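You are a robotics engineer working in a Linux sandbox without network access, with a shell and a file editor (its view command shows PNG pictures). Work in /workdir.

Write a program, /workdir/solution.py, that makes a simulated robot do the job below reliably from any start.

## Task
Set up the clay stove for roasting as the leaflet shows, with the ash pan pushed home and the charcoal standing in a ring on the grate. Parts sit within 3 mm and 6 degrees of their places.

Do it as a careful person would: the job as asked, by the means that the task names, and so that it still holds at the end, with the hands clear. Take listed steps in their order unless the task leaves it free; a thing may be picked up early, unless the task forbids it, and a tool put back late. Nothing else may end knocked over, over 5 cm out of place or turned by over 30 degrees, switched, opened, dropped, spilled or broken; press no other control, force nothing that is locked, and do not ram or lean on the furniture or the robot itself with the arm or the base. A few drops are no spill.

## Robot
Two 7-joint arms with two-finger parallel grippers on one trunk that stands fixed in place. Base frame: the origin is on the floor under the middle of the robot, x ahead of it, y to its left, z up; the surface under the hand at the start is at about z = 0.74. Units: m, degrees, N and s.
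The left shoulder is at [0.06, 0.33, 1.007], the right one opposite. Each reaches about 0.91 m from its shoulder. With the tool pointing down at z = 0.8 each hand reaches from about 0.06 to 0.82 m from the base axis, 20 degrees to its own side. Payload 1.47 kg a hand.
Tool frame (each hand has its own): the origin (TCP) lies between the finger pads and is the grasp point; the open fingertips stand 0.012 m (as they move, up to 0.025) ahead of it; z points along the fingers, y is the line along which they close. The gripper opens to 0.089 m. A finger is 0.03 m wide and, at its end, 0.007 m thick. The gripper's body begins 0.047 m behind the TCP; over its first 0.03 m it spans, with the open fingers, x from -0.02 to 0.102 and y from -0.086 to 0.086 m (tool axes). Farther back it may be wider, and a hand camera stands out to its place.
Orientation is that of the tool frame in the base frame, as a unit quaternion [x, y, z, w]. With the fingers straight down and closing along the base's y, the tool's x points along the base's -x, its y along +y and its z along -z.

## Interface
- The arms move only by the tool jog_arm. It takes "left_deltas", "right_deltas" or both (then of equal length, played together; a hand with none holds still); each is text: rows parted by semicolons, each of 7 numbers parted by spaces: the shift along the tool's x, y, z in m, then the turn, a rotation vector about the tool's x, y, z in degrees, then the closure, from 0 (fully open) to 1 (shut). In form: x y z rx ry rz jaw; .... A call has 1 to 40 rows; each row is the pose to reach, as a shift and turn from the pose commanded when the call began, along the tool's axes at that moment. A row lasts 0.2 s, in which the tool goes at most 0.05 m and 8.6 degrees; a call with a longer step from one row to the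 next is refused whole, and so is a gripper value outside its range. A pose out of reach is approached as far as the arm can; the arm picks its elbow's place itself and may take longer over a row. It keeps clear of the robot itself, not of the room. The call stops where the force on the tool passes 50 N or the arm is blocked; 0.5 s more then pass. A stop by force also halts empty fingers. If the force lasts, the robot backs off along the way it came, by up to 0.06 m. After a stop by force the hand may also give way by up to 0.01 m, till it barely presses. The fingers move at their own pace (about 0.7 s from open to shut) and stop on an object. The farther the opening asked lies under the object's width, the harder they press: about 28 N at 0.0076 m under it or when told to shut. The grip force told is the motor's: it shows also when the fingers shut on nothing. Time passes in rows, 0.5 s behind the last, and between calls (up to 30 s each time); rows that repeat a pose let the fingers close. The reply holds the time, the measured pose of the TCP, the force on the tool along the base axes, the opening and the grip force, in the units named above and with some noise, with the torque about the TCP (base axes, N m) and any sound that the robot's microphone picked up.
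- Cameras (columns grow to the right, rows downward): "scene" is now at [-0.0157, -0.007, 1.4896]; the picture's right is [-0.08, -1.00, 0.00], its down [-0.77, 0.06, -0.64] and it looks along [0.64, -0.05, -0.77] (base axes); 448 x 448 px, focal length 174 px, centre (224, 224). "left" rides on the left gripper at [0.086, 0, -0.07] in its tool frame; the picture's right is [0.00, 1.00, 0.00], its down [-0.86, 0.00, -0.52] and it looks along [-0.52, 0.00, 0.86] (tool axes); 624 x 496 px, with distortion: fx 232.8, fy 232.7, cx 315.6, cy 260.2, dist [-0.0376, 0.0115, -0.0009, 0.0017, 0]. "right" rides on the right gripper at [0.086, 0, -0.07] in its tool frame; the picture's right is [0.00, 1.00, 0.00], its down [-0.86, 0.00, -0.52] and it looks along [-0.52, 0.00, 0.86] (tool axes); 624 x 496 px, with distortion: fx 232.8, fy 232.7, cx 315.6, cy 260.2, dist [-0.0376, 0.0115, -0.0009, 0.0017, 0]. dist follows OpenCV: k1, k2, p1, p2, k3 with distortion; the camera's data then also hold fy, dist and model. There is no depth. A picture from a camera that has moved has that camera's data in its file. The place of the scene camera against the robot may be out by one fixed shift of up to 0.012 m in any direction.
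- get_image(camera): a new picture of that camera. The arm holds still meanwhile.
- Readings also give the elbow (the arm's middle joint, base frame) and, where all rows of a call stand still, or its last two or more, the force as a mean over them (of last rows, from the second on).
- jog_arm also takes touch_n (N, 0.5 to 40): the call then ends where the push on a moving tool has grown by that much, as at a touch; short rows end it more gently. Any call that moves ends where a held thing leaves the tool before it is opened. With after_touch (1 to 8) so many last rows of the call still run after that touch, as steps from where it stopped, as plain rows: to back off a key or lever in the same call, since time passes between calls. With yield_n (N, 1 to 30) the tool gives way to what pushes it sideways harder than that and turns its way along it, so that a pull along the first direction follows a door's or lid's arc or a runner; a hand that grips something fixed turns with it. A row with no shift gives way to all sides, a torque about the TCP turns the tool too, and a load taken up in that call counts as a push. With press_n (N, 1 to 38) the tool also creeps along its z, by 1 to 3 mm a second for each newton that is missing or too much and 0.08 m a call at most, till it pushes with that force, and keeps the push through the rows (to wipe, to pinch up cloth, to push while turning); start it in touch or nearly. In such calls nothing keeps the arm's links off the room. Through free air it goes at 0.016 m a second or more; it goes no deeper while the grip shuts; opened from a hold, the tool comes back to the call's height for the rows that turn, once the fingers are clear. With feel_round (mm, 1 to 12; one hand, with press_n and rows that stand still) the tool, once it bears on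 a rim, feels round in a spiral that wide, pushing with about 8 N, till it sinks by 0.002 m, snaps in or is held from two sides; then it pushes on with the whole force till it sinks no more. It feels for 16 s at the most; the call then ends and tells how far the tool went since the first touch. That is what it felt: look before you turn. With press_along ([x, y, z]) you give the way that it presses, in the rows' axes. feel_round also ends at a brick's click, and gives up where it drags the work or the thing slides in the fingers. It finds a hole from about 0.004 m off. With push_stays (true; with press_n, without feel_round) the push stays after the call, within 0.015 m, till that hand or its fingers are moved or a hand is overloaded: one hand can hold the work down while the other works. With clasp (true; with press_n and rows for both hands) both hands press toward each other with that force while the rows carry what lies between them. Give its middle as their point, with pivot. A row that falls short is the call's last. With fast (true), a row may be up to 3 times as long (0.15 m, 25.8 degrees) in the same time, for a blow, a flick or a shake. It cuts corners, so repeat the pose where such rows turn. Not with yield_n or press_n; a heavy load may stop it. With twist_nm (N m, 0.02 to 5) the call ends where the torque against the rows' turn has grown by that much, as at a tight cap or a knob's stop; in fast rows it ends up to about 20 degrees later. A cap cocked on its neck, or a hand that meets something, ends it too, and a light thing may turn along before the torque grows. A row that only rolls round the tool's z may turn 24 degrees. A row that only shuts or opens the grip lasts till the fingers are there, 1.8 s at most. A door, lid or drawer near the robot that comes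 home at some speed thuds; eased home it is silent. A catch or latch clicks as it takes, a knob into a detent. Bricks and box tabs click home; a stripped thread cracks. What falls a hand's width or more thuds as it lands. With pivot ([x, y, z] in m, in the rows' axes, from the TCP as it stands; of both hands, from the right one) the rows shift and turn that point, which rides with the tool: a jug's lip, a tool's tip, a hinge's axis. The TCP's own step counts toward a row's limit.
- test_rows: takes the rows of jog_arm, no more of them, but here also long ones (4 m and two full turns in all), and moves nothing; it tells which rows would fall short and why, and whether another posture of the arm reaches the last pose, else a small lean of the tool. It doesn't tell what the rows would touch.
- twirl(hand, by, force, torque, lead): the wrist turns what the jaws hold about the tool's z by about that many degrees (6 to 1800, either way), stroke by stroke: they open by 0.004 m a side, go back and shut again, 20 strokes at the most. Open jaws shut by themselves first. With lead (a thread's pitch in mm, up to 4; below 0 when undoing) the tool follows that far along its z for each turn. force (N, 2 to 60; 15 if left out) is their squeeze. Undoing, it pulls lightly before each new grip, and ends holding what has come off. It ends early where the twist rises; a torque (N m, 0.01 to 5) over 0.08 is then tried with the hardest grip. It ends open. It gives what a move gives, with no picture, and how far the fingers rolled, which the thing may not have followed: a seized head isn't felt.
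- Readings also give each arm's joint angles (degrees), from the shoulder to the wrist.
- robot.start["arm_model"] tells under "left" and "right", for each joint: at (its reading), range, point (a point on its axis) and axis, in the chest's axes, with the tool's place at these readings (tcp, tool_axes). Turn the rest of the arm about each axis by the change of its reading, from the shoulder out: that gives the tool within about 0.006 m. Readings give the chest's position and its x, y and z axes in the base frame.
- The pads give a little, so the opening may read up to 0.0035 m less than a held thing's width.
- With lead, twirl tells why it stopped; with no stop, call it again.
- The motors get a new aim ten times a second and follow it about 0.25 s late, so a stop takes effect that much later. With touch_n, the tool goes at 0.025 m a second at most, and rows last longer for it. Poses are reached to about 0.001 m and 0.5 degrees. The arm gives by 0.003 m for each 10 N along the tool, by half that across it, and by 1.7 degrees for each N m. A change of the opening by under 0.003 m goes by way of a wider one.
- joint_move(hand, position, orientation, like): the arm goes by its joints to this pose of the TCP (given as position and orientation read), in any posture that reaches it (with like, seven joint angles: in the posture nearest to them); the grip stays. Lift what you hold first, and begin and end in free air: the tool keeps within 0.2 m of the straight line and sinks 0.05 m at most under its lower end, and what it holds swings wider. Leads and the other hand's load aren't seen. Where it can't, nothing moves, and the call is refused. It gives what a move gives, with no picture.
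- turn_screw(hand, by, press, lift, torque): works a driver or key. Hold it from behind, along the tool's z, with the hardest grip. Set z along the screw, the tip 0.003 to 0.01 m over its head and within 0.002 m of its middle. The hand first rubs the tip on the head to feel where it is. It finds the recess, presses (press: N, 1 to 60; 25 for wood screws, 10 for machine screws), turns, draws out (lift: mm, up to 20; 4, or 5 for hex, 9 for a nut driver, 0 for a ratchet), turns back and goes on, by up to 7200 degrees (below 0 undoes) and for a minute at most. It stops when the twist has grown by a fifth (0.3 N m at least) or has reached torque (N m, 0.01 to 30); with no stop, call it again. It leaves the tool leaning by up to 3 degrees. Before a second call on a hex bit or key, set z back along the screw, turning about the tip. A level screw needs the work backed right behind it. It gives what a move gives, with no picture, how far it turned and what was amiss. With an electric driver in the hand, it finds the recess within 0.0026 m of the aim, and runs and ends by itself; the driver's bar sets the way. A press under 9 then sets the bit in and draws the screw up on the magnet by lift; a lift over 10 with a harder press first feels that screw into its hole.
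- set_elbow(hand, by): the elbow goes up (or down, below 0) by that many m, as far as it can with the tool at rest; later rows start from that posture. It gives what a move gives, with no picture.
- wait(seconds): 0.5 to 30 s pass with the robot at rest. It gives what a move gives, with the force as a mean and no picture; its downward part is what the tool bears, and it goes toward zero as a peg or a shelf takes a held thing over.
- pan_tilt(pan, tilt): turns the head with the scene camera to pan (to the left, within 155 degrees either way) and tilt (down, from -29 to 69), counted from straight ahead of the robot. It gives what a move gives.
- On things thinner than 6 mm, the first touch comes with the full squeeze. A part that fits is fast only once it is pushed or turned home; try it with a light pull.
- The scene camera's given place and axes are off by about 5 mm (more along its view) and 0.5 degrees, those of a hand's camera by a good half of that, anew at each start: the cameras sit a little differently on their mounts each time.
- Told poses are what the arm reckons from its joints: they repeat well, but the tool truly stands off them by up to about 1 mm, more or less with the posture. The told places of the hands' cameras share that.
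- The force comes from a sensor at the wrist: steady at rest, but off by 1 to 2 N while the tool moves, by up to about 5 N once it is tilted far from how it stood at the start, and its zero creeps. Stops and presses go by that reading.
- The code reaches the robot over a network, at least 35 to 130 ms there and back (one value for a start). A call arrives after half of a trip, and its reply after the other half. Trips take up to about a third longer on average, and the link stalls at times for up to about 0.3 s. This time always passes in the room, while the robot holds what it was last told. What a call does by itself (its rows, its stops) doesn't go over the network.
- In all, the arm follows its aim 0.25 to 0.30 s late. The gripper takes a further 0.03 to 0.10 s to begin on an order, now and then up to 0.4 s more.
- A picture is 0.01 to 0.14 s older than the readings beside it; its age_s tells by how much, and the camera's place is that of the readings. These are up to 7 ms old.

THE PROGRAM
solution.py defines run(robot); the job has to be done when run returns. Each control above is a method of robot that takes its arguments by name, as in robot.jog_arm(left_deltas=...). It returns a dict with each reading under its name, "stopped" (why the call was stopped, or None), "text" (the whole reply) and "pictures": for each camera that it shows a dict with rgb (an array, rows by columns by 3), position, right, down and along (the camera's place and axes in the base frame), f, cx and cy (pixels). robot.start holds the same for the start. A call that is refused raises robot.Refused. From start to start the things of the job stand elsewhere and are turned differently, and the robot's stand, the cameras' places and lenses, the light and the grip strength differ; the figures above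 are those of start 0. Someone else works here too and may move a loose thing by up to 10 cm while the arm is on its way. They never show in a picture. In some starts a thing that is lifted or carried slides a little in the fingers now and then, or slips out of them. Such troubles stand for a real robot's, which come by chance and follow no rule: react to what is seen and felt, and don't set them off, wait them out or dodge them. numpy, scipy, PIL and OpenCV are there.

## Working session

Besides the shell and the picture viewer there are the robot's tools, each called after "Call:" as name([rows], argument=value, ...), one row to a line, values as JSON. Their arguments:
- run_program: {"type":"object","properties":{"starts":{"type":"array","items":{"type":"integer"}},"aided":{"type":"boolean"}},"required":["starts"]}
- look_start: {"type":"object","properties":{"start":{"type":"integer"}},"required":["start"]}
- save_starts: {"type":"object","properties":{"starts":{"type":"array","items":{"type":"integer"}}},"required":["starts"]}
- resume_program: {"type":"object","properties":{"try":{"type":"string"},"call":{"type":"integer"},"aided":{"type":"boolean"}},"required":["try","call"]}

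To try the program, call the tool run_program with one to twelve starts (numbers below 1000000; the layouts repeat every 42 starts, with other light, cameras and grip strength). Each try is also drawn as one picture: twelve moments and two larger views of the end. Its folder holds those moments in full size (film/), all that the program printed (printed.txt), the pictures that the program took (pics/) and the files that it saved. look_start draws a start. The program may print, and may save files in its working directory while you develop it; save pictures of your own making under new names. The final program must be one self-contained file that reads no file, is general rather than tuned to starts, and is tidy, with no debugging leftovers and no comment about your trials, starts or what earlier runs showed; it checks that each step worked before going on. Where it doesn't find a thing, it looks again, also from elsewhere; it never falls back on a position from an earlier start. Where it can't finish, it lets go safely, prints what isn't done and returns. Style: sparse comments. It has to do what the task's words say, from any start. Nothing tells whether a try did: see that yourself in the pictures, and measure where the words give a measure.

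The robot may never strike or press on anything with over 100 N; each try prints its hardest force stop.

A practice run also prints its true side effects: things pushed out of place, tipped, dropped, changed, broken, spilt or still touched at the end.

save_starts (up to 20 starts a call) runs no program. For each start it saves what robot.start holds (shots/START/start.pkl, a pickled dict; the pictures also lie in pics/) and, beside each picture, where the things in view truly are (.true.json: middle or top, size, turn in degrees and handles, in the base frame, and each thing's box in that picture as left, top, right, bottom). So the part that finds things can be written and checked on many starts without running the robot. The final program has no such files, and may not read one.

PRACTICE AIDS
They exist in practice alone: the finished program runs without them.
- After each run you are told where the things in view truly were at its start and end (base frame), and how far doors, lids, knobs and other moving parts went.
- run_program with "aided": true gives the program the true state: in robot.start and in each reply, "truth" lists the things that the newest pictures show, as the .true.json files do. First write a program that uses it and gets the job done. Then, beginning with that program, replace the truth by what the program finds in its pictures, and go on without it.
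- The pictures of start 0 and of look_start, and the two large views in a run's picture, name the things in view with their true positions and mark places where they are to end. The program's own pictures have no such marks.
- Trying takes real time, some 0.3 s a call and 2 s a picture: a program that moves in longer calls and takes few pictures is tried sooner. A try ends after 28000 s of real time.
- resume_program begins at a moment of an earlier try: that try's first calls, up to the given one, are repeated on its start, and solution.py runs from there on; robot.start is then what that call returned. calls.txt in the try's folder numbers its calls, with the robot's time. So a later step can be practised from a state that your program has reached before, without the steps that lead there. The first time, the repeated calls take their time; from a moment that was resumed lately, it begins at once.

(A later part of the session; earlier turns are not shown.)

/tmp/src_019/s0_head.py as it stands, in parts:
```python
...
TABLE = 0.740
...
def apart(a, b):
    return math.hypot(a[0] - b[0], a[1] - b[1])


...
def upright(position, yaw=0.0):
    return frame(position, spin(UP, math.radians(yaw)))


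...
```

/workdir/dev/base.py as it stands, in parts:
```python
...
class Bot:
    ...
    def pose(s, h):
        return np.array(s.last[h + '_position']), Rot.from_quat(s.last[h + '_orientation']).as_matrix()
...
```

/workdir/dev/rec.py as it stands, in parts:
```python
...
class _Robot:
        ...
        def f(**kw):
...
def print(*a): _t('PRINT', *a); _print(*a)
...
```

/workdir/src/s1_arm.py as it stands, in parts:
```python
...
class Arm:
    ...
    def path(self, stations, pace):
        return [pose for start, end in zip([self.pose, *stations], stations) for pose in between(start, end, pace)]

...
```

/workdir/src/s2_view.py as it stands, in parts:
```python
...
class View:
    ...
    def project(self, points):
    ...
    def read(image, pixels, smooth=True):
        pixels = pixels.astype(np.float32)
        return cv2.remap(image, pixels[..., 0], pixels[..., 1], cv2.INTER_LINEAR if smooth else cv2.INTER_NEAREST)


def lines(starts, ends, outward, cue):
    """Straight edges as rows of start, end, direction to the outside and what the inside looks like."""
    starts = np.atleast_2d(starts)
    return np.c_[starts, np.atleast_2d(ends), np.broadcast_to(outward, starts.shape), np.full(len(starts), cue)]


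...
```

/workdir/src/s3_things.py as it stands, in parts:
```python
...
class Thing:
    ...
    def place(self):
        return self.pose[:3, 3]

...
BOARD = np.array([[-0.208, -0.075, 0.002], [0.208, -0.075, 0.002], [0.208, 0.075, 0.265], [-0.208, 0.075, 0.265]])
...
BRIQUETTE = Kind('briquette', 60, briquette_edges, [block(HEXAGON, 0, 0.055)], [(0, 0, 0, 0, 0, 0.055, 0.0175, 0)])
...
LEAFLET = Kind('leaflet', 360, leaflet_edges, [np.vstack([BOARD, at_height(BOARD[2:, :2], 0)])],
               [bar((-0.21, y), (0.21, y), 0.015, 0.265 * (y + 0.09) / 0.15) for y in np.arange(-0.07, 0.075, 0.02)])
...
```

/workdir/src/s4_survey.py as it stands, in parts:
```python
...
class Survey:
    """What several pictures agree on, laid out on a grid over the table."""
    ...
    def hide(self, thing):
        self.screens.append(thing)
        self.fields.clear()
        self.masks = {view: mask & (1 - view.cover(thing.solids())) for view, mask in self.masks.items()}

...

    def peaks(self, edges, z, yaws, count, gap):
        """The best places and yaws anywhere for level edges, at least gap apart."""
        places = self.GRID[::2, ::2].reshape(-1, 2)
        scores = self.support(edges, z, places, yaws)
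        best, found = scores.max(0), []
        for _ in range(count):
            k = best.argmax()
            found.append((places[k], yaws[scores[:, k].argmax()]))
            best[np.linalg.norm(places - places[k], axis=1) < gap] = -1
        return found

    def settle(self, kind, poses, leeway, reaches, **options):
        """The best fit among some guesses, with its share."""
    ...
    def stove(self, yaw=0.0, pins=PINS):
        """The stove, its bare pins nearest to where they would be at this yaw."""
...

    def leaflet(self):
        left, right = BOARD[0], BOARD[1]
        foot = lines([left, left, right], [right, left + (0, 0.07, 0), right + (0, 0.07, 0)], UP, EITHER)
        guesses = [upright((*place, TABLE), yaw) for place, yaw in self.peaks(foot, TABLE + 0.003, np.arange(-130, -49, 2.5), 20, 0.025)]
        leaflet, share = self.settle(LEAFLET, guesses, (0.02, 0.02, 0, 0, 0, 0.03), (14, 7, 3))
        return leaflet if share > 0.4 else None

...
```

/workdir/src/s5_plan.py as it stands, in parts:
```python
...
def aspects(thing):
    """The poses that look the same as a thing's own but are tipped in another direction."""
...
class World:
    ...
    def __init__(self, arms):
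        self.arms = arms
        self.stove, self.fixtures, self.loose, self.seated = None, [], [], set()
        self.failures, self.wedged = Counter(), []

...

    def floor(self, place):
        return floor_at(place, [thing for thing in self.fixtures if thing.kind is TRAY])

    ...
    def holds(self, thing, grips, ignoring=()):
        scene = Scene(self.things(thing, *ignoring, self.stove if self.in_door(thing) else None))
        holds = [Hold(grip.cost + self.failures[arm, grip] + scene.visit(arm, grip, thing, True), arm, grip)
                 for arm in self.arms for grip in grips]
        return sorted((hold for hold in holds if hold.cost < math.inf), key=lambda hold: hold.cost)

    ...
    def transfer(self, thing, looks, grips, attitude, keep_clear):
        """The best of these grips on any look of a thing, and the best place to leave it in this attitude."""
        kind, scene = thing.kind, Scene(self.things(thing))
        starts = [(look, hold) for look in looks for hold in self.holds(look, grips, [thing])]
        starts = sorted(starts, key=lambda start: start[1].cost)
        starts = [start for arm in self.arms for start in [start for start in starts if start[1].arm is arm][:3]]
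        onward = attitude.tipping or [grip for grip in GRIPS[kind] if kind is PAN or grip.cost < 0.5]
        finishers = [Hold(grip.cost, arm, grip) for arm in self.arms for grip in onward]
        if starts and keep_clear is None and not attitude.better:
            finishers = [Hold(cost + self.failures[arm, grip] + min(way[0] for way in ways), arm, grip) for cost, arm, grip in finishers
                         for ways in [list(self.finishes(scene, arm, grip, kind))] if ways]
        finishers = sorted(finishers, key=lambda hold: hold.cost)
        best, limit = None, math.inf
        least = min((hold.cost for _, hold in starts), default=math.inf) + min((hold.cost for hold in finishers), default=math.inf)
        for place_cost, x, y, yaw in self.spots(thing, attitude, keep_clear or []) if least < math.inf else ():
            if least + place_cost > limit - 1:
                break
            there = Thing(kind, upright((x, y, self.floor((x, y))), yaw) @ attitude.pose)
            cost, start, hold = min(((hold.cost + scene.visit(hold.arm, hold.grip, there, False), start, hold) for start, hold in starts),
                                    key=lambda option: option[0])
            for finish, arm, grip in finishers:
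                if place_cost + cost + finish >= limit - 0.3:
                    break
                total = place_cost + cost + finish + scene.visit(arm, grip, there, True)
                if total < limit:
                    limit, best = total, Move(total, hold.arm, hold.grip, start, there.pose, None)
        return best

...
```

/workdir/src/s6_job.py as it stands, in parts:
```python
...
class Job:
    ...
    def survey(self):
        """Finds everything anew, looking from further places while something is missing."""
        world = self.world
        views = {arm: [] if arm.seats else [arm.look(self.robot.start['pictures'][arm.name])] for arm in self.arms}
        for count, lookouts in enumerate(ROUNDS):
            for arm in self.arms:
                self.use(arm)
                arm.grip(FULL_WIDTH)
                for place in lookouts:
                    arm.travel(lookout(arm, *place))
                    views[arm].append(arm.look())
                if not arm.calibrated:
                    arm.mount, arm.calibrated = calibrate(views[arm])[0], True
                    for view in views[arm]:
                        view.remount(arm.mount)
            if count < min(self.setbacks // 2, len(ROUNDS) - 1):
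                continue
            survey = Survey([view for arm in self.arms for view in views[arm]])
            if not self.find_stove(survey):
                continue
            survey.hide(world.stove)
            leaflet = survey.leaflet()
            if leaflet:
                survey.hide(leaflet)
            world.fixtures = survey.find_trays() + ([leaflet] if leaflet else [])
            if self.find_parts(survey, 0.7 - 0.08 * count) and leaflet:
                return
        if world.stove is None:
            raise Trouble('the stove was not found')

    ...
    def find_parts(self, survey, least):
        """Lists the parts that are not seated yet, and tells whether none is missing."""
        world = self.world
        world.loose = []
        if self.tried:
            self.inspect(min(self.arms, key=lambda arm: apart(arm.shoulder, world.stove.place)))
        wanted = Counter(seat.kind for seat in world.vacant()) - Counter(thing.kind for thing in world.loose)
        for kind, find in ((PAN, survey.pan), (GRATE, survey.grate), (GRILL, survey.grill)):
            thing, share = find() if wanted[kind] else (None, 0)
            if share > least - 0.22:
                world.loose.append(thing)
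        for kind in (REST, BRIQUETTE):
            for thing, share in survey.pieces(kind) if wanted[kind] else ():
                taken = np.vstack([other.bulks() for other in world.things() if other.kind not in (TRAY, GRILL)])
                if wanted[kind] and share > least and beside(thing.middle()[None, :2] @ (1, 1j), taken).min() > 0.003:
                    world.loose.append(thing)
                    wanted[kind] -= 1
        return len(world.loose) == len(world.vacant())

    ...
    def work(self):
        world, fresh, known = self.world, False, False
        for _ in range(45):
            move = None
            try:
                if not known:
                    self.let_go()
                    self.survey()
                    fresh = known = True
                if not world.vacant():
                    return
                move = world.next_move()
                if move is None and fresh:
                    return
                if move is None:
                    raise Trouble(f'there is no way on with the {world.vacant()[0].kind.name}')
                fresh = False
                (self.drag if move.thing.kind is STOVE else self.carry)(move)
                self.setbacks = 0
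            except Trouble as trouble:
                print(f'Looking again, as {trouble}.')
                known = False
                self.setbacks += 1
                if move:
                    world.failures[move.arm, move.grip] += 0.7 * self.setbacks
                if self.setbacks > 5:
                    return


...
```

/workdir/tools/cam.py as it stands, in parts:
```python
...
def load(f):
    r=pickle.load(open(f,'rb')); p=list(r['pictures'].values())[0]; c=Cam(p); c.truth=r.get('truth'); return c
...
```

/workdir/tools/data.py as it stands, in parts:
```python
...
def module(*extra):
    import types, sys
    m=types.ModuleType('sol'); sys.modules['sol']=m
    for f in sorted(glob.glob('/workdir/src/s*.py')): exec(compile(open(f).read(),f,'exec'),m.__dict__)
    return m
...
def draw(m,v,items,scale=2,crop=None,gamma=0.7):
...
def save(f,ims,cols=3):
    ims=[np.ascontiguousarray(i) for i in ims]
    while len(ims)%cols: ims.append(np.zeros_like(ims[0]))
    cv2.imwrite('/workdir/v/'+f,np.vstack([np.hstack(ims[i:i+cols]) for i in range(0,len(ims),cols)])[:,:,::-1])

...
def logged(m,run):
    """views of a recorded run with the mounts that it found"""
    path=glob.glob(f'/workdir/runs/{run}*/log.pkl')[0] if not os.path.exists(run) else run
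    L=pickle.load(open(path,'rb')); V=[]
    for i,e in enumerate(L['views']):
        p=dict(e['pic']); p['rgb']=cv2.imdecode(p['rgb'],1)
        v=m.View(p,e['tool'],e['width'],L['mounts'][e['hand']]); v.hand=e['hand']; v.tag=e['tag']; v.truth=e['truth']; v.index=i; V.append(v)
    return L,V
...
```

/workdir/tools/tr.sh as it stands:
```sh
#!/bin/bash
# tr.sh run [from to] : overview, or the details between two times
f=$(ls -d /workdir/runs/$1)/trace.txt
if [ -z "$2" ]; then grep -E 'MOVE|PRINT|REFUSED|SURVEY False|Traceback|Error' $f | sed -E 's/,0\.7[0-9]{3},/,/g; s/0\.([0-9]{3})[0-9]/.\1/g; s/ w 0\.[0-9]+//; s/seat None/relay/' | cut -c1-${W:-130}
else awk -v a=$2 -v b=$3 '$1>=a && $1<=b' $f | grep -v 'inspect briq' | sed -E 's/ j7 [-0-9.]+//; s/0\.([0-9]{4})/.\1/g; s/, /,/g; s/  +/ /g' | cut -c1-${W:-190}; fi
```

```bash
cd /workdir; python tools/final.py 027; grep -c "push_in\| probe" runs/027*/trace.txt | tr '\n' ' '; echo; W=120 bash tools/tr.sh 027_start111 | head -12; grep -B7 "met something" runs/027_start111/trace.txt | cut -c1-150; grep -h SURVEY runs/027_start111/trace.txt | head -3 | cut -c1-160
```

```text
027_start103 12 pan [ 0.5 -1.   0. ] grate 0.0 briq 1.6 rest 1.4 grill 1.0 yaw 0 tilt 0
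027_start105 12 pan [ 0.  -0.7  0. ] grate 1.0 briq 1.4 rest 1.6 grill 1.0 yaw 1 tilt 0
027_start111 12 pan [ 2.  -0.3  0. ] grate 1.0 briq 1.5 rest 1.2 grill 0.0 yaw 1 tilt 0
027_start125 12 pan [-1.5 -1.   0. ] grate 1.0 briq 2.1 rest 1.5 grill 1.0 yaw 1 tilt 180
027_start2 12 pan [-0.1 -0.5  0. ] grate 1.4 briq 1.9 rest 1.2 grill 2.0 yaw 1 tilt 0
027_start30 12 pan [-1.1 -0.   0. ] grate 1.4 briq 1.4 rest 1.7 grill 1.4 yaw 1 tilt 0
027_start36 12 pan [ 1.1 -0.   0. ] grate 0.0 briq 2.2 rest 1.9 grill 1.0 yaw 1 tilt 0
027_start37 10 pan [-0.3 -1.3  0. ] grate 1.0 briq 1.5 rest 1.1 grill -1.0 yaw 1 tilt 0
027_start94 12 pan [ 0.1 -1.4  0. ] grate 1.0 briq 1.7 rest 1.6 grill 1.0 yaw 1 tilt 0
027_start98 12 pan [-0.9 -0.7  0. ] grate 1.0 briq 2.0 rest 1.0 grill 1.0 yaw 1 tilt 0
runs/027_start103/trace.txt:63 runs/027_start105/trace.txt:62 runs/027_start111/trace.txt:69 runs/027_start125/trace.txt:74 runs/027_start2/trace.txt:69 runs/027_start30/trace.txt:66 runs/027_start36/trace.txt:60 runs/027_start37/trace.txt:60 runs/027_start94/trace.txt:58 runs/027_start98/trace.txt:64 
  25.8 MOVE pot rest  right (.432,-.045,0.3) -> (.380,-.109,0.0) relay pitch 0 cost 0.3 4.7s
  84.9 MOVE stove  left (.614,.037,-92.2) -> (.560,.000,-22.2) relay pitch 0 cost 0.0 4.6s
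 112.9 MOVE ash pan  left (.692,.222,-90.0) -> (.305,.065,120.0) relay pitch 0 cost 3.8 2.1s
 128.6 PRINT Looking again, as the fingers met something over the ash pan.
 151.3 MOVE ash pan  right (.657,.248,-89.2) -> (.537,-.047,-19.7) seat 0 pitch 28 cost 2.3 1.3s
 187.9 PRINT Looking again, as a thing slipped out of the right hand.
 249.4 SURVEY False stov(0.555,-0.001,-20) tray(0.610,-0.351,93) tray(0.625,0.306,90) leaf(0.276,-0.384,-90) ash (0.655,
 293.2 MOVE ash pan  right (.655,.248,-89.3) -> (.539,-.047,-19.9) seat 0 pitch 38 cost 3.3 1.0s
 328.4    REFUSED joint_move it found no way there; nothing moved
 375.4 MOVE grate  left (.712,.350,30.0) -> (.555,-.001,.815,100.1) seat 1 pitch 0 cost 0.2 0.1s
 419.0 MOVE grate  left (.554,-.002,.815,-15.6) -> (.554,-.001,.815,-19.6) seat 1 pitch 0 cost 0.5 0.2s
 438.8 MOVE briquette  left (.507,.245,15.6) -> (.517,.013,.828,40.3) seat 5 pitch 0 cost 0.7 0.2s
 116.3    #47 grip l [0.5258, -0.0339, 1.0256] w 0.0339 F [0.1, 0.2, 0.4] M [-0.07, 0.03, 0.0] j7 96.2 
 118.7    #48 travel l [0.6167, 0.2225, 1.0249] w 0.0339 F [0.0, -0.2, -0.1] M [0.03, 0.0, 0.0] j7 10.4 
 119.7    #49 slide l [0.6171, 0.2222, 0.9755] w 0.0339 F [0.0, -0.3, 0.2] M [0.03, 0.0, -0.01] j7 10.5 
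 126.2    #50 probe l [0.6167, 0.2227, 0.8251] w 0.0339 F [0.0, -0.2, -0.1] M [0.02, 0.0, 0.0] j7 11.3 
 126.2    view 14 l take
 126.2    fit take ash pan (0.6942,0.2220,0.7450,-90.1) 0.80 d [0.6, 1.4, 0.0] -0.2
 128.6    #52 probe l [0.6188, 0.2219, 0.7955] w 0.0339 F [-0.2, -0.4, 0.8] M [0.06, 0.05, 0.01] j7 11.5 TOUCH
 128.6 PRINT Looking again, as the fingers met something over the ash pan.
  25.8 SURVEY True stov(0.614,0.038,-92) tray(0.610,-0.351,94) tray(0.625,0.305,90) leaf(0.871,-0.297,-90) ash (0.693,0.223,-90) grat(0.712,0.350,30) gril(0.553
 151.3 SURVEY True stov(0.554,-0.001,-20) tray(0.610,-0.351,93) tray(0.625,0.306,90) leaf(0.871,-0.297,-90) ash (0.657,0.248,-89) grat(0.713,0.350,30) gril(0.55
 249.4 SURVEY False stov(0.555,-0.001,-20) tray(0.610,-0.351,93) tray(0.625,0.306,90) leaf(0.276,-0.384,-90) ash (0.655,0.249,-90) grat(0.713,0.350,30) gril(0.5
```

```bash
cd /workdir; W=140 bash tools/tr.sh 027_start125 | grep -A5 -B1 slipped; cat > /tmp/a.py <<'E'
import sys; sys.path.insert(0,'/workdir/tools')
from data import *
m=module()
L,V=logged(m,'027_start125')
v=[v for v in V if v.tag=='inspect'][7]
for t in v.truth:
    if 'briq' in t['name']: print(t, v.project(np.array(t['centre'])+(0,0,.027)).round())
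S=[t for t in v.truth if t['name']=='clay stove'][0]
px=v.project(np.array([*S['centre'][:2],.883]))
save('a.png',[draw(m,v,[],5,(px[0],px[1],85),0.5)[::-1,::-1]],1); print(px)
E
python /tmp/a.py
```

```text
 371.0 MOVE briquette  left (.600,.255,27.0) -> (.378,.058,.828,3.8) seat 5 pitch 0 cost 0.7 0.1s
 392.1 PRINT Looking again, as a thing slipped out of the left hand.
 423.8 MOVE briquette  left (.466,.372,3.7) -> (.378,.060,.828,63.8) seat 5 pitch 0 cost 0.7 0.1s
 466.2 MOVE briquette  right (.381,-.295,52.6) -> (.461,.064,.828,-116.2) seat 2 pitch 0 cost 2.0 0.1s
 501.7 MOVE briquette  left (.633,.610,22.8) -> (.397,.094,.828,123.6) seat 4 pitch 0 cost 1.6 0.1s
 540.5 MOVE briquette LYING left (.691,.269,168.5) -> (.680,.305,30.0) relay pitch 55 cost 2.9 0.1s
 559.4    REFUSED joint_move it found no way there; nothing moved
{'name': 'charcoal briquette', 'centre': [0.397, 0.096, 0.854], 'size': [0.031, 0.036, 0.055], 'yaw': -56.0, 'tilt': 0, 'foot_top_z': [0.827, 0.882]} [296. 269.]
{'name': 'charcoal briquette', 'centre': [0.438, 0.097, 0.854], 'size': [0.031, 0.036, 0.055], 'yaw': 124.0, 'tilt': 0, 'foot_top_z': [0.827, 0.882]} [276. 236.]
{'name': 'charcoal briquette', 'centre': [0.461, 0.064, 0.854], 'size': [0.031, 0.036, 0.055], 'yaw': 4.0, 'tilt': 0, 'foot_top_z': [0.827, 0.882]} [291. 202.]
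{'name': 'charcoal briquette', 'centre': [0.664, 0.275, 0.761], 'size': [0.031, 0.036, 0.055], 'yaw': 79.0, 'tilt': 90, 'foot_top_z': [0.737, 0.784]} [103. 163.]
{'name': 'charcoal briquette', 'centre': [0.443, 0.028, 0.854], 'size': [0.031, 0.036, 0.055], 'yaw': -56.0, 'tilt': 0, 'foot_top_z': [0.827, 0.882]} [329. 199.]
{'name': 'charcoal briquette', 'centre': [0.38, 0.06, 0.854], 'size': [0.031, 0.036, 0.055], 'yaw': 124.0, 'tilt': 0, 'foot_top_z': [0.827, 0.882]} [333. 266.]
[312.38264624 234.47152899]
```

```bash
cd /workdir; cat > /tmp/a.py <<'E'
import sys; sys.path.insert(0,'/workdir/tools')
from data import *
m=module()
L,V=logged(m,'027_start125')
v=[v for v in V if v.tag=='inspect' and any(t.get('tilt')==180 for t in v.truth)][0]
S=[t for t in v.truth if t['name']=='clay stove'][0]
px=v.project(np.array([*S['centre'][:2],.883]))
for t in v.truth:
    if 'briq' in t['name']: print(t['tilt'], ((v.project(np.array(t['centre'])+(0,0,.027))-px+70)*5).round())
save('a.png',[draw(m,v,[],5,(px[0],px[1],70),0.5)[::-1,::-1]],1)
for path in sorted(glob.glob('/workdir/runs/0[12]*/log.pkl')):
    L=pickle.load(open(path,'rb'))
    if 'views' not in L: continue
    lying=[t for e in L['views'] for t in e['truth'] or [] if 'briq' in t['name'] and 45<(t.get('tilt') or 0)<135]
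    inv=[t for e in L['views'] for t in e['truth'] or [] if 'briq' in t['name'] and (t.get('tilt') or 0)>135]
    if lying or inv: print(path.split('/')[-2],'lying',lying[0]['centre'] if lying else None,'inverted' if inv else '')
E
python /tmp/a.py; ls runs | wc -l
```

```text
0 [267. 520.]
0 [167. 358.]
0 [245. 186.]
180 [542. 337.]
0 [436. 174.]
0 [450. 506.]
015_start41 lying [0.482, -0.077, 0.756] 
019_start7 lying [0.425, 0.106, 0.756] inverted
020_start10 lying [0.561, 0.382, 0.761] inverted
021_start20 lying [0.671, 0.601, 0.756] inverted
021_start60 lying [0.337, 0.106, 0.756] inverted
021_start7 lying [0.408, 0.154, 0.756] inverted
022_start36 lying [0.4, 0.241, 0.756] 
025_start41 lying [0.418, 0.118, 0.756] 
027_start125 lying [0.664, 0.275, 0.761] inverted
027_start2 lying [0.579, 0.202, 0.761] 
112
```

View /workdir/v/a.png

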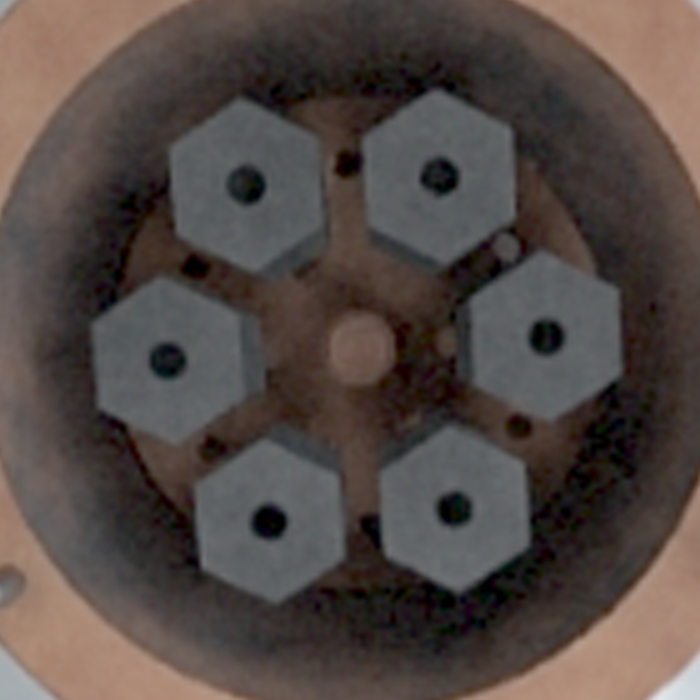

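```bash
cd /workdir; for r in 015_start41 019_start7 020_start10 021_start20 021_start60 021_start7 022_start36 025_start41 027_start125 027_start2; do echo $r; grep -E "MOVE briq|PRINT" runs/$r/trace.txt | grep -B1 -E "slipped|LYING" | grep -v '^--' | sed -E 's/ w 0.*//' | cut -c1-125 | head -5; done
```

```text
015_start41
 114.9 MOVE briquette  left (0.4559,-0.0386,0.7400,3.5) -> (0.3800,0.3056,0.7400,0.0) seat None pitch 0
 143.3 PRINT Looking again, as a thing slipped out of the left hand.
 166.2 MOVE briquette LYING right (0.4623,-0.0550,0.7554,128.5) -> (0.5300,-0.5009,0.7400,0.0) seat None pitch 55
 575.8 MOVE briquette  left (0.6300,0.3241,0.7450,0.0) -> (0.4895,0.0731,0.8280,52.6) seat 3 pitch 0
 604.7 MOVE briquette LYING right (0.5984,-0.7509,0.7554,106.1) -> (0.4050,-0.2940,0.7400,90.0) seat None pitch 55
019_start7
 494.1 MOVE briquette  left (0.3594,0.1639,0.7400,30.1) -> (0.5345,0.0376,0.8280,136.7) seat 4 pitch 0
 511.7 PRINT Looking again, as a thing slipped out of the left hand.
 653.1 MOVE briquette  left (0.5572,0.5107,0.7400,30.5) -> (0.5737,0.0486,0.8280,76.7) seat 3 pitch 0
 685.1 MOVE briquette LYING right (0.4443,0.0878,0.7554,135.3) -> (0.3800,0.1020,0.7400,90.0) seat None pitch 55
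020_start10
 552.3 MOVE briquette  left (0.5089,0.3592,0.7450,-17.0) -> (0.4592,0.0572,0.8280,52.6) seat 5 pitch 0
 569.8 PRINT Looking again, as a thing slipped out of the left hand.
 674.6 MOVE briquette  left (0.5877,0.5745,0.7400,9.4) -> (0.4599,0.0569,0.8280,-67.4) seat 5 pitch 0
 708.5 MOVE briquette LYING left (0.5879,0.3920,0.7604,16.7) -> (0.5550,0.3532,0.7450,30.0) seat None pitch 55
021_start20
 498.4 MOVE briquette  left (0.6260,0.5399,0.7400,-14.6) -> (0.5872,0.0612,0.8280,-38.2) seat 5 pitch 0
 515.5 PRINT Looking again, as a thing slipped out of the left hand.
 583.0 MOVE briquette  left (0.3800,0.3561,0.7400,0.0) -> (0.5873,0.0614,0.8280,21.9) seat 5 pitch 0
 616.4 MOVE briquette LYING left (0.6936,0.6190,0.7554,40.2) -> (0.6550,0.3561,0.7450,30.0) seat None pitch 55
021_start60
 350.2 MOVE briquette  right (0.3607,0.1357,0.7400,49.2) -> (0.6063,-0.2042,0.8280,100.5) seat 4 pitch 0
 369.6 PRINT Looking again, as a thing slipped out of the right hand.
 441.3 MOVE briquette  right (0.6300,0.0668,0.7400,0.0) -> (0.6304,-0.1371,0.8280,160.4) seat 6 pitch 0
 476.9 MOVE briquette LYING left (0.3195,0.0860,0.7554,50.5) -> (0.3800,0.0918,0.7400,120.0) seat None pitch 55
 590.3 MOVE briquette  right (0.3800,0.2168,0.7400,0.0) -> (0.5603,-0.1498,0.8280,100.5) seat 2 pitch 0
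021_start7
 225.6 MOVE briquette  left (0.3975,0.0883,0.7400,36.2) -> (0.5725,0.0475,0.8280,136.5) seat 3 pitch 15
 240.8 PRINT Looking again, as a thing slipped out of the left hand.
 428.0 MOVE briquette  left (0.5575,0.5107,0.7400,29.1) -> (0.5729,0.0476,0.8280,76.4) seat 3 pitch 0
 459.7 MOVE briquette LYING left (0.4030,0.1275,0.7554,79.1) -> (0.3800,0.1274,0.7400,30.0) seat None pitch 55
 496.5 MOVE briquette  left (0.3800,0.1274,0.7400,30.0) -> (0.5930,-0.0199,0.8280,16.6) seat 7 pitch 0
022_start36
 244.1 MOVE briquette  right (0.5785,0.2309,0.7450,39.7) -> (0.6768,-0.1055,0.8280,47.3) seat 3 pitch 30
 260.9 PRINT Looking again, as a thing slipped out of the right hand.
 398.6 MOVE briquette  right (0.3800,0.2056,0.7400,0.0) -> (0.6365,-0.0968,0.8280,47.5) seat 4 pitch 0
 421.2 PRINT Looking again, as a thing slipped out of the right hand.
 455.0 MOVE briquette LYING left (0.3859,0.2153,0.7554,59.8) -> (0.3800,0.2055,0.7400,120.0) seat None pitch 55
025_start41
 164.0 MOVE briquette  left (0.4578,0.0822,0.7400,28.1) -> (0.3800,-0.1193,0.7400,0.0) seat None pitch 15
 196.5 PRINT Looking again, as a thing slipped out of the left hand.
 215.6 MOVE briquette LYING right (0.4363,0.0958,0.7554,130.4) -> (0.3800,-0.1198,0.7400,90.0) seat None pitch 35
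027_start125
 371.0 MOVE briquette  left (0.6007,0.2551,0.7450,27.0) -> (0.3786,0.0581,0.8280,3.8) seat 5 pitch 0
 392.1 PRINT Looking again, as a thing slipped out of the left hand.
 501.7 MOVE briquette  left (0.6332,0.6107,0.7400,22.8) -> (0.3974,0.0947,0.8280,123.6) seat 4 pitch 0
 540.5 MOVE briquette LYING left (0.6919,0.2696,0.7604,168.5) -> (0.6800,0.3058,0.7450,30.0) seat None pitch 55
027_start2
 453.9 MOVE briquette  left (0.5306,0.1697,0.7450,18.1) -> (0.6050,0.2287,0.7450,0.0) seat None pitch 0
 470.8 PRINT Looking again, as a thing slipped out of the left hand.
 500.9 MOVE briquette LYING left (0.5616,0.1821,0.7604,49.0) -> (0.6050,0.2291,0.7450,0.0) seat None pitch 45
```

```bash
cd /workdir; cat > /tmp/a.py <<'E'
import sys; sys.path.insert(0,'/workdir/tools')
from data import *
m=module()
L,V=logged(m,'027_start111')
idx=[v.index for v in V if v.tag=='survey']; print(idx)
def groups(V):
    g=[];last=-9
    for v in V:
        if v.tag=='survey':
            if v.index-last>2 : g.append([])
            g[-1].append(v); last=v.index
    return g
G=groups(V)
for g in G:
  for n in (8,16,24):
    if len(g)>=n:
        vs=g[:n]; S=m.Survey(vs); st=S.stove(-20); S.hide(st)
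        left, right = m.BOARD[0], m.BOARD[1]
        foot = m.lines([left, left, right], [right, left + (0, 0.07, 0), right + (0, 0.07, 0)], m.UP, m.EITHER)
        guesses = [m.upright((*place, m.TABLE), yaw) for place, yaw in S.peaks(foot, m.TABLE + 0.003, np.arange(-130, -49, 2.5), 20, 0.025)]
        fits=[S.settle(m.LEAFLET,[p],(0.02, 0.02, 0, 0, 0, 0.03), (14, 7, 3)) for p in guesses]
        print(vs[0].index,n,[(t.place[:2].round(2).tolist(),round(s,2)) for t,s in sorted(fits,key=lambda f:-f[1])[:4]])
E
python /tmp/a.py; grep -ho "leaf([-0-9.,]*)" runs/02*/trace.txt | sed -E 's/leaf\(//; s/\)//' | awk -F, '{printf "%.1f %.1f\n",$1,$2}' | sort | uniq -c; grep -h "SURVEY" runs/02*/trace.txt | grep -vc leaf;  grep -hc "SURVEY" runs/02*/trace.txt | paste -sd+ | bc
```

```text
[0, 1, 2, 3, 4, 5, 6, 7, 8, 9, 15, 16, 17, 18, 19, 20, 21, 22, 25, 26, 27, 28, 29, 30, 31, 32, 33, 34, 35, 36, 37, 38, 39, 40, 42, 43, 44, 45, 46, 47, 48, 49]
0 8 [([0.24, -0.25], 0.35), ([0.24, -0.17], 0.32), ([0.24, 0.05], 0.3), ([0.27, 0.38], 0.3)]
15 8 [([0.87, -0.3], 0.73), ([0.27, 0.25], 0.42), ([0.27, 0.38], 0.4), ([0.26, -0.04], 0.36)]
25 8 [([0.87, -0.3], 0.64), ([0.27, 0.26], 0.43), ([0.27, 0.38], 0.39), ([0.26, -0.04], 0.36)]
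25 16 [([0.28, -0.38], 0.46), ([0.28, 0.38], 0.33), ([0.27, -0.13], 0.29), ([0.27, 0.24], 0.28)]
25 24 [([0.87, -0.3], 0.75), ([0.24, -0.15], 0.37), ([0.24, -0.02], 0.36), ([0.24, 0.01], 0.36)]
      1 0.3 -0.4
     25 0.9 -0.2
     85 0.9 -0.3
     40 0.9 -0.4
2bash: bc: command not found
```

```bash
cd /workdir; python - <<'E'
def rep(a,b,cnt=1):
    global s
    assert s.count(a)==cnt,(a,s.count(a)); s=s.replace(a,b)
p='src/s4_survey.py'; s=open(p).read()
rep('''    def peaks(self, edges, z, yaws, count, gap):
        """The best places and yaws anywhere for level edges, at least gap apart."""
        places = self.GRID[::2, ::2].reshape(-1, 2)
''','''    def peaks(self, edges, z, yaws, count, gap, beyond=0.0):
        """The best places and yaws for level edges, at least gap apart."""
        places = self.GRID[::2, ::2].reshape(-1, 2)
        places = places[places[:, 0] > beyond]
''')
rep('''    def leaflet(self):
''','''    def leaflet(self, last_seen):
''')
rep('''        guesses = [upright((*place, TABLE), yaw) for place, yaw in self.peaks(foot, TABLE + 0.003, np.arange(-130, -49, 2.5), 20, 0.025)]
        leaflet, share = self.settle(LEAFLET, guesses, (0.02, 0.02, 0, 0, 0, 0.03), (14, 7, 3))
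''','''        peaks = self.peaks(foot, TABLE + 0.003, np.arange(-130, -49, 2.5), 20, 0.025, beyond=0.45)
        guesses = [upright((*place, TABLE), yaw) for place, yaw in peaks] + last_seen
        leaflet, share = self.settle(LEAFLET, guesses, (0.02, 0.02, 0, 0, 0, 0.03), (14, 7, 3))
''')
open(p,'w').write(s)
p='src/s6_job.py'; s=open(p).read()
rep("leaflet = survey.leaflet()","leaflet = survey.leaflet([thing.pose for thing in world.fixtures if thing.kind is LEAFLET])")
rep('''                    world.loose.append(thing)
                    wanted[kind] -= 1
''','''                    world.loose.append(world.foot_first(thing))
                    wanted[kind] -= 1
''')
rep('''                    world.failures[move.arm, move.grip] += 0.7 * self.setbacks
''','''                    world.failures[move.arm, move.grip] += 0.7 * self.setbacks
                    world.mishaps.append(move.thing.place)
''')
open(p,'w').write(s)
p='src/s5_plan.py'; s=open(p).read()
rep("self.failures, self.wedged = Counter(), []","self.failures, self.mishaps, self.wedged = Counter(), [], []")
rep('''    def floor(self, place):
''','''    def foot_first(self, thing):
        """A fallen briquette, taken to lie with its foot towards the place that it fell from."""
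        if thing.kind is not BRIQUETTE or not thing.lying:
            return thing
        return min(aspects(thing), key=lambda look: min((apart(look.place, place) for place in self.mishaps), default=0))

    def floor(self, place):
''')
rep('''        starts = [(look, hold) for look in looks for hold in self.holds(look, grips, [thing])]
''','''        starts = [(look, hold._replace(cost=hold.cost + 3 * (look.pose[:3, 2] @ thing.pose[:3, 2] < 0)))
                  for look in looks for hold in self.holds(look, grips, [thing])]
''')
open(p,'w').write(s)
E
grep -n "leaflet()" tools/*.py dev/*.py; cat > /tmp/a.py <<'E'
import sys; sys.path.insert(0,'/workdir/tools')
from data import *
m=module()
for path in sorted(glob.glob('/workdir/runs/027*/log.pkl'))[int(sys.argv[1])::2]+sorted(glob.glob('/workdir/runs/022*/log.pkl'))[int(sys.argv[1])::2]:
    L,V=logged(m,path); vs=[v for v in V if v.tag=='survey']
    out=[]
    for g in (vs[:10],vs[10:18],vs[18:34] if '111' in path else []):
        if len(g)<8: continue
        S=m.Survey(g); st=S.stove(); S.hide(st); lf=S.leaflet([])
        out.append(lf and (lf.place[:2].round(3).tolist(),round(lf.yaw)))
    print(path.split('/')[-2],out)
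E
export OMP_NUM_THREADS=1; python /tmp/a.py 0 > /tmp/o0 2>&1 & python /tmp/a.py 1 > /tmp/o1 2>&1; wait; cat /tmp/o0 /tmp/o1; cat tools/flip.py | head -40
```

```text
027_start103 [([0.928, -0.365], -89), ([0.927, -0.365], -90)]
027_start111 [([0.871, -0.297], -90), ([0.871, -0.297], -90), ([0.871, -0.297], -90)]
027_start2 [([0.93, -0.356], -89), ([0.93, -0.356], -89)]
027_start36 [([0.876, -0.389], -90), ([0.876, -0.389], -90)]
027_start94 [([0.881, -0.241], -90), ([0.881, -0.241], -90)]
022_start13 [([0.922, -0.349], -90)]
022_start24 [([0.924, -0.35], -92), ([0.925, -0.35], -92)]
022_start31 [([0.879, -0.402], -90), ([1.059, 0.024], -90)]
022_start35 [([0.874, -0.298], -90), ([0.874, -0.298], -90)]
022_start38 [([0.87, -0.395], -90), ([0.872, -0.396], -90)]
022_start52 [([0.878, -0.241], -90)]
027_start105 [([0.873, -0.285], -90)]
027_start125 [([0.922, -0.359], -90), ([0.923, -0.249], -90)]
027_start30 [([0.874, -0.305], -90), ([0.874, -0.306], -90)]
027_start37 [([0.924, -0.347], -90), ([0.923, -0.348], -91)]
027_start98 [([0.862, -0.331], -88)]
022_start17 [([0.918, -0.348], -91)]
022_start30 [([0.874, -0.306], -90), ([0.874, -0.306], -90)]
022_start33 [([0.874, -0.248], -90), ([0.874, -0.248], -90)]
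022_start36 [([0.876, -0.389], -90), ([0.876, -0.389], -90)]
022_start39 [([0.872, -0.297], -90)]
022_start59 [([0.926, -0.347], -90), ([0.926, -0.347], -90)]
import sys; sys.path.insert(0,'/workdir/tools')
from mock import *
rng=np.random.default_rng(int(sys.argv[1]))
for k in range(int(sys.argv[1]),42,2):
    W=build(k); pan=[t for t in W.loose if t.kind is m.PAN][0]; W.loose.remove(pan); a=rng.choice([1,1,1,2,3])
    for _ in range(200):
        p=pan.place[:2]+rng.normal(0,.09,2); yaw=pan.yaw+rng.normal(0,40)
        th=m.Thing(m.PAN,m.upright((*p,W.floor(p)),yaw)@m.PAN_ON_TABLE[a])
        pts=np.vstack([np.linspace(s,s.mean(0),4).reshape(-1,3) for s in th.solids()]); pts[:,2]=.75
        if p[0]<.85 and m.gaps(pts,m.Scene(W.things()).bulks).min()>0.002: break
    W.loose.append(th); out=[]; t=time.time()
    for i in range(8):
        if not any(t.lying for t in W.loose): break
        mv=W.next_move()
        if mv is None: out.append('STUCK'); break
        out.append(mv.thing.kind.name[:3]+mv.arm.name[0]+str(pitch(mv.thing.pose@mv.grip.pose))+f'({mv.cost:.1f})')
        if mv.thing.kind is m.STOVE: W.stove=m.Thing(m.STOVE,mv.goal); continue
        W.loose.remove(W.listed(mv.thing)); W.loose.append(m.Thing(mv.thing.kind,mv.goal))
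    print(k,a,p.round(2),round(yaw),*out,f'{time.time()-t:.0f}s',flush=True)
```

```bash
cd /workdir; cat > /tmp/a.py <<'E'
import sys; sys.path.insert(0,'/workdir/tools')
from data import *
m=module()
for path in sorted(glob.glob('/workdir/runs/02[127]*/log.pkl'))[int(sys.argv[1])::2]:
    L,V=logged(m,path); vs=[v for v in V if v.tag=='survey']
    out=[]
    for g in (vs[:10],vs[10:18]):
        if len(g)<8: continue
        S=m.Survey(g); st=S.stove(); S.hide(st)
        left, right = m.BOARD[0], m.BOARD[1]
        foot = m.lines([left, left, right], [right, left + (0, 0.07, 0), right + (0, 0.07, 0)], m.UP, m.EITHER)
        guesses = [m.upright((*place, m.TABLE), yaw) for place, yaw in S.peaks(foot, m.TABLE + 0.003, np.arange(-130, -49, 2.5), 40, 0.025,.45)]
        fits=[S.settle(m.LEAFLET,[p],(0.02, 0.02, 0, 0, 0, 0.03), (14, 7, 3)) for p in guesses]
        best=max(fits,key=lambda f:f[1]); rank=min(i for i,f in enumerate(fits) if m.apart(f[0].place,best[0].place)<.01)
        false=max([f[1] for f in fits if m.apart(f[0].place,best[0].place)>.12],default=0)
        out.append('%s %.2f r%d f%.2f'%(best[0].place[:2].round(2).tolist(),best[1],rank,false))
    print(path.split('/')[-2][4:],*out,sep=' | ')
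E
export OMP_NUM_THREADS=1; python /tmp/a.py 0 > /tmp/o0 2>&1 & python /tmp/a.py 1 > /tmp/o1 2>&1; wait; cat /tmp/o0 /tmp/o1
```

```text
start17 | [0.92, -0.35] 0.80 r0 f0.47 | [0.92, -0.35] 0.82 r0 f0.72
start20 | [0.88, -0.26] 0.72 r0 f0.64 | [0.88, -0.26] 0.73 r0 f0.63
start22 | [0.92, -0.2] 0.73 r0 f0.51 | [0.92, -0.2] 0.78 r0 f0.71
start25 | [1.06, -0.68] 0.75 r26 f0.70
start28 | [0.88, -0.24] 0.72 r0 f0.70
start60 | [0.87, -0.35] 0.85 r0 f0.49 | [0.87, -0.35] 0.74 r0 f0.73
start13 | [0.92, -0.35] 0.74 r0 f0.65
start24 | [0.92, -0.35] 0.80 r0 f0.70 | [0.92, -0.35] 0.95 r0 f0.71
start31 | [0.88, -0.4] 0.90 r0 f0.62 | [1.06, 0.02] 0.77 r12 f0.73
start35 | [1.07, -0.75] 0.84 r35 f0.82 | [0.87, -0.3] 0.80 r0 f0.61
start38 | [0.87, -0.39] 0.74 r0 f0.54 | [0.87, -0.4] 0.75 r0 f0.49
start52 | [0.88, -0.24] 0.72 r0 f0.54
start103 | [0.93, -0.36] 0.82 r0 f0.59 | [0.93, -0.37] 0.79 r0 f0.65
start111 | [0.87, -0.3] 0.67 r0 f0.62 | [0.87, -0.3] 0.73 r0 f0.59
start2 | [0.93, -0.36] 0.98 r0 f0.71 | [0.93, -0.36] 0.97 r0 f0.72
start36 | [0.88, -0.39] 0.91 r0 f0.47 | [0.88, -0.39] 0.95 r0 f0.88
start94 | [1.06, -0.74] 0.70 r39 f0.65 | [0.88, -0.24] 0.75 r0 f0.63
start19 | [0.93, -0.36] 0.80 r0 f0.66
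start21 | [0.87, -0.29] 0.75 r0 f0.59
start23 | [1.07, -0.65] 0.81 r21 f0.76 | [0.87, -0.2] 0.74 r0 f0.57
start27 | [1.07, 0.33] 0.62 r7 f0.54 | [0.88, -0.3] 0.64 r0 f0.51
start29 | [0.87, -0.25] 0.79 r0 f0.57
start7 | [0.87, -0.3] 0.70 r0 f0.46 | [0.87, -0.3] 0.74 r0 f0.51
start17 | [0.92, -0.35] 0.82 r0 f0.45
start30 | [0.87, -0.31] 0.75 r0 f0.56 | [0.87, -0.31] 0.79 r0 f0.61
start33 | [1.06, -0.75] 0.66 r37 f0.57 | [0.87, -0.25] 0.61 r0 f0.59
start36 | [0.88, -0.39] 0.88 r0 f0.47 | [0.88, -0.39] 0.84 r0 f0.57
start39 | [1.07, -0.76] 0.81 r34 f0.74
start59 | [0.93, -0.35] 0.87 r0 f0.50 | [0.93, -0.35] 0.73 r0 f0.62
start105 | [0.87, -0.28] 0.79 r0 f0.58
start125 | [0.48, -0.79] 0.79 r34 f0.76 | [1.06, -0.24] 0.84 r26 f0.81
start30 | [0.87, -0.31] 0.75 r0 f0.56 | [0.87, -0.31] 0.79 r0 f0.61
start37 | [0.92, -0.35] 0.87 r0 f0.47 | [0.92, -0.35] 0.70 r0 f0.47
start98 | [0.86, -0.33] 0.68 r0 f0.56
```

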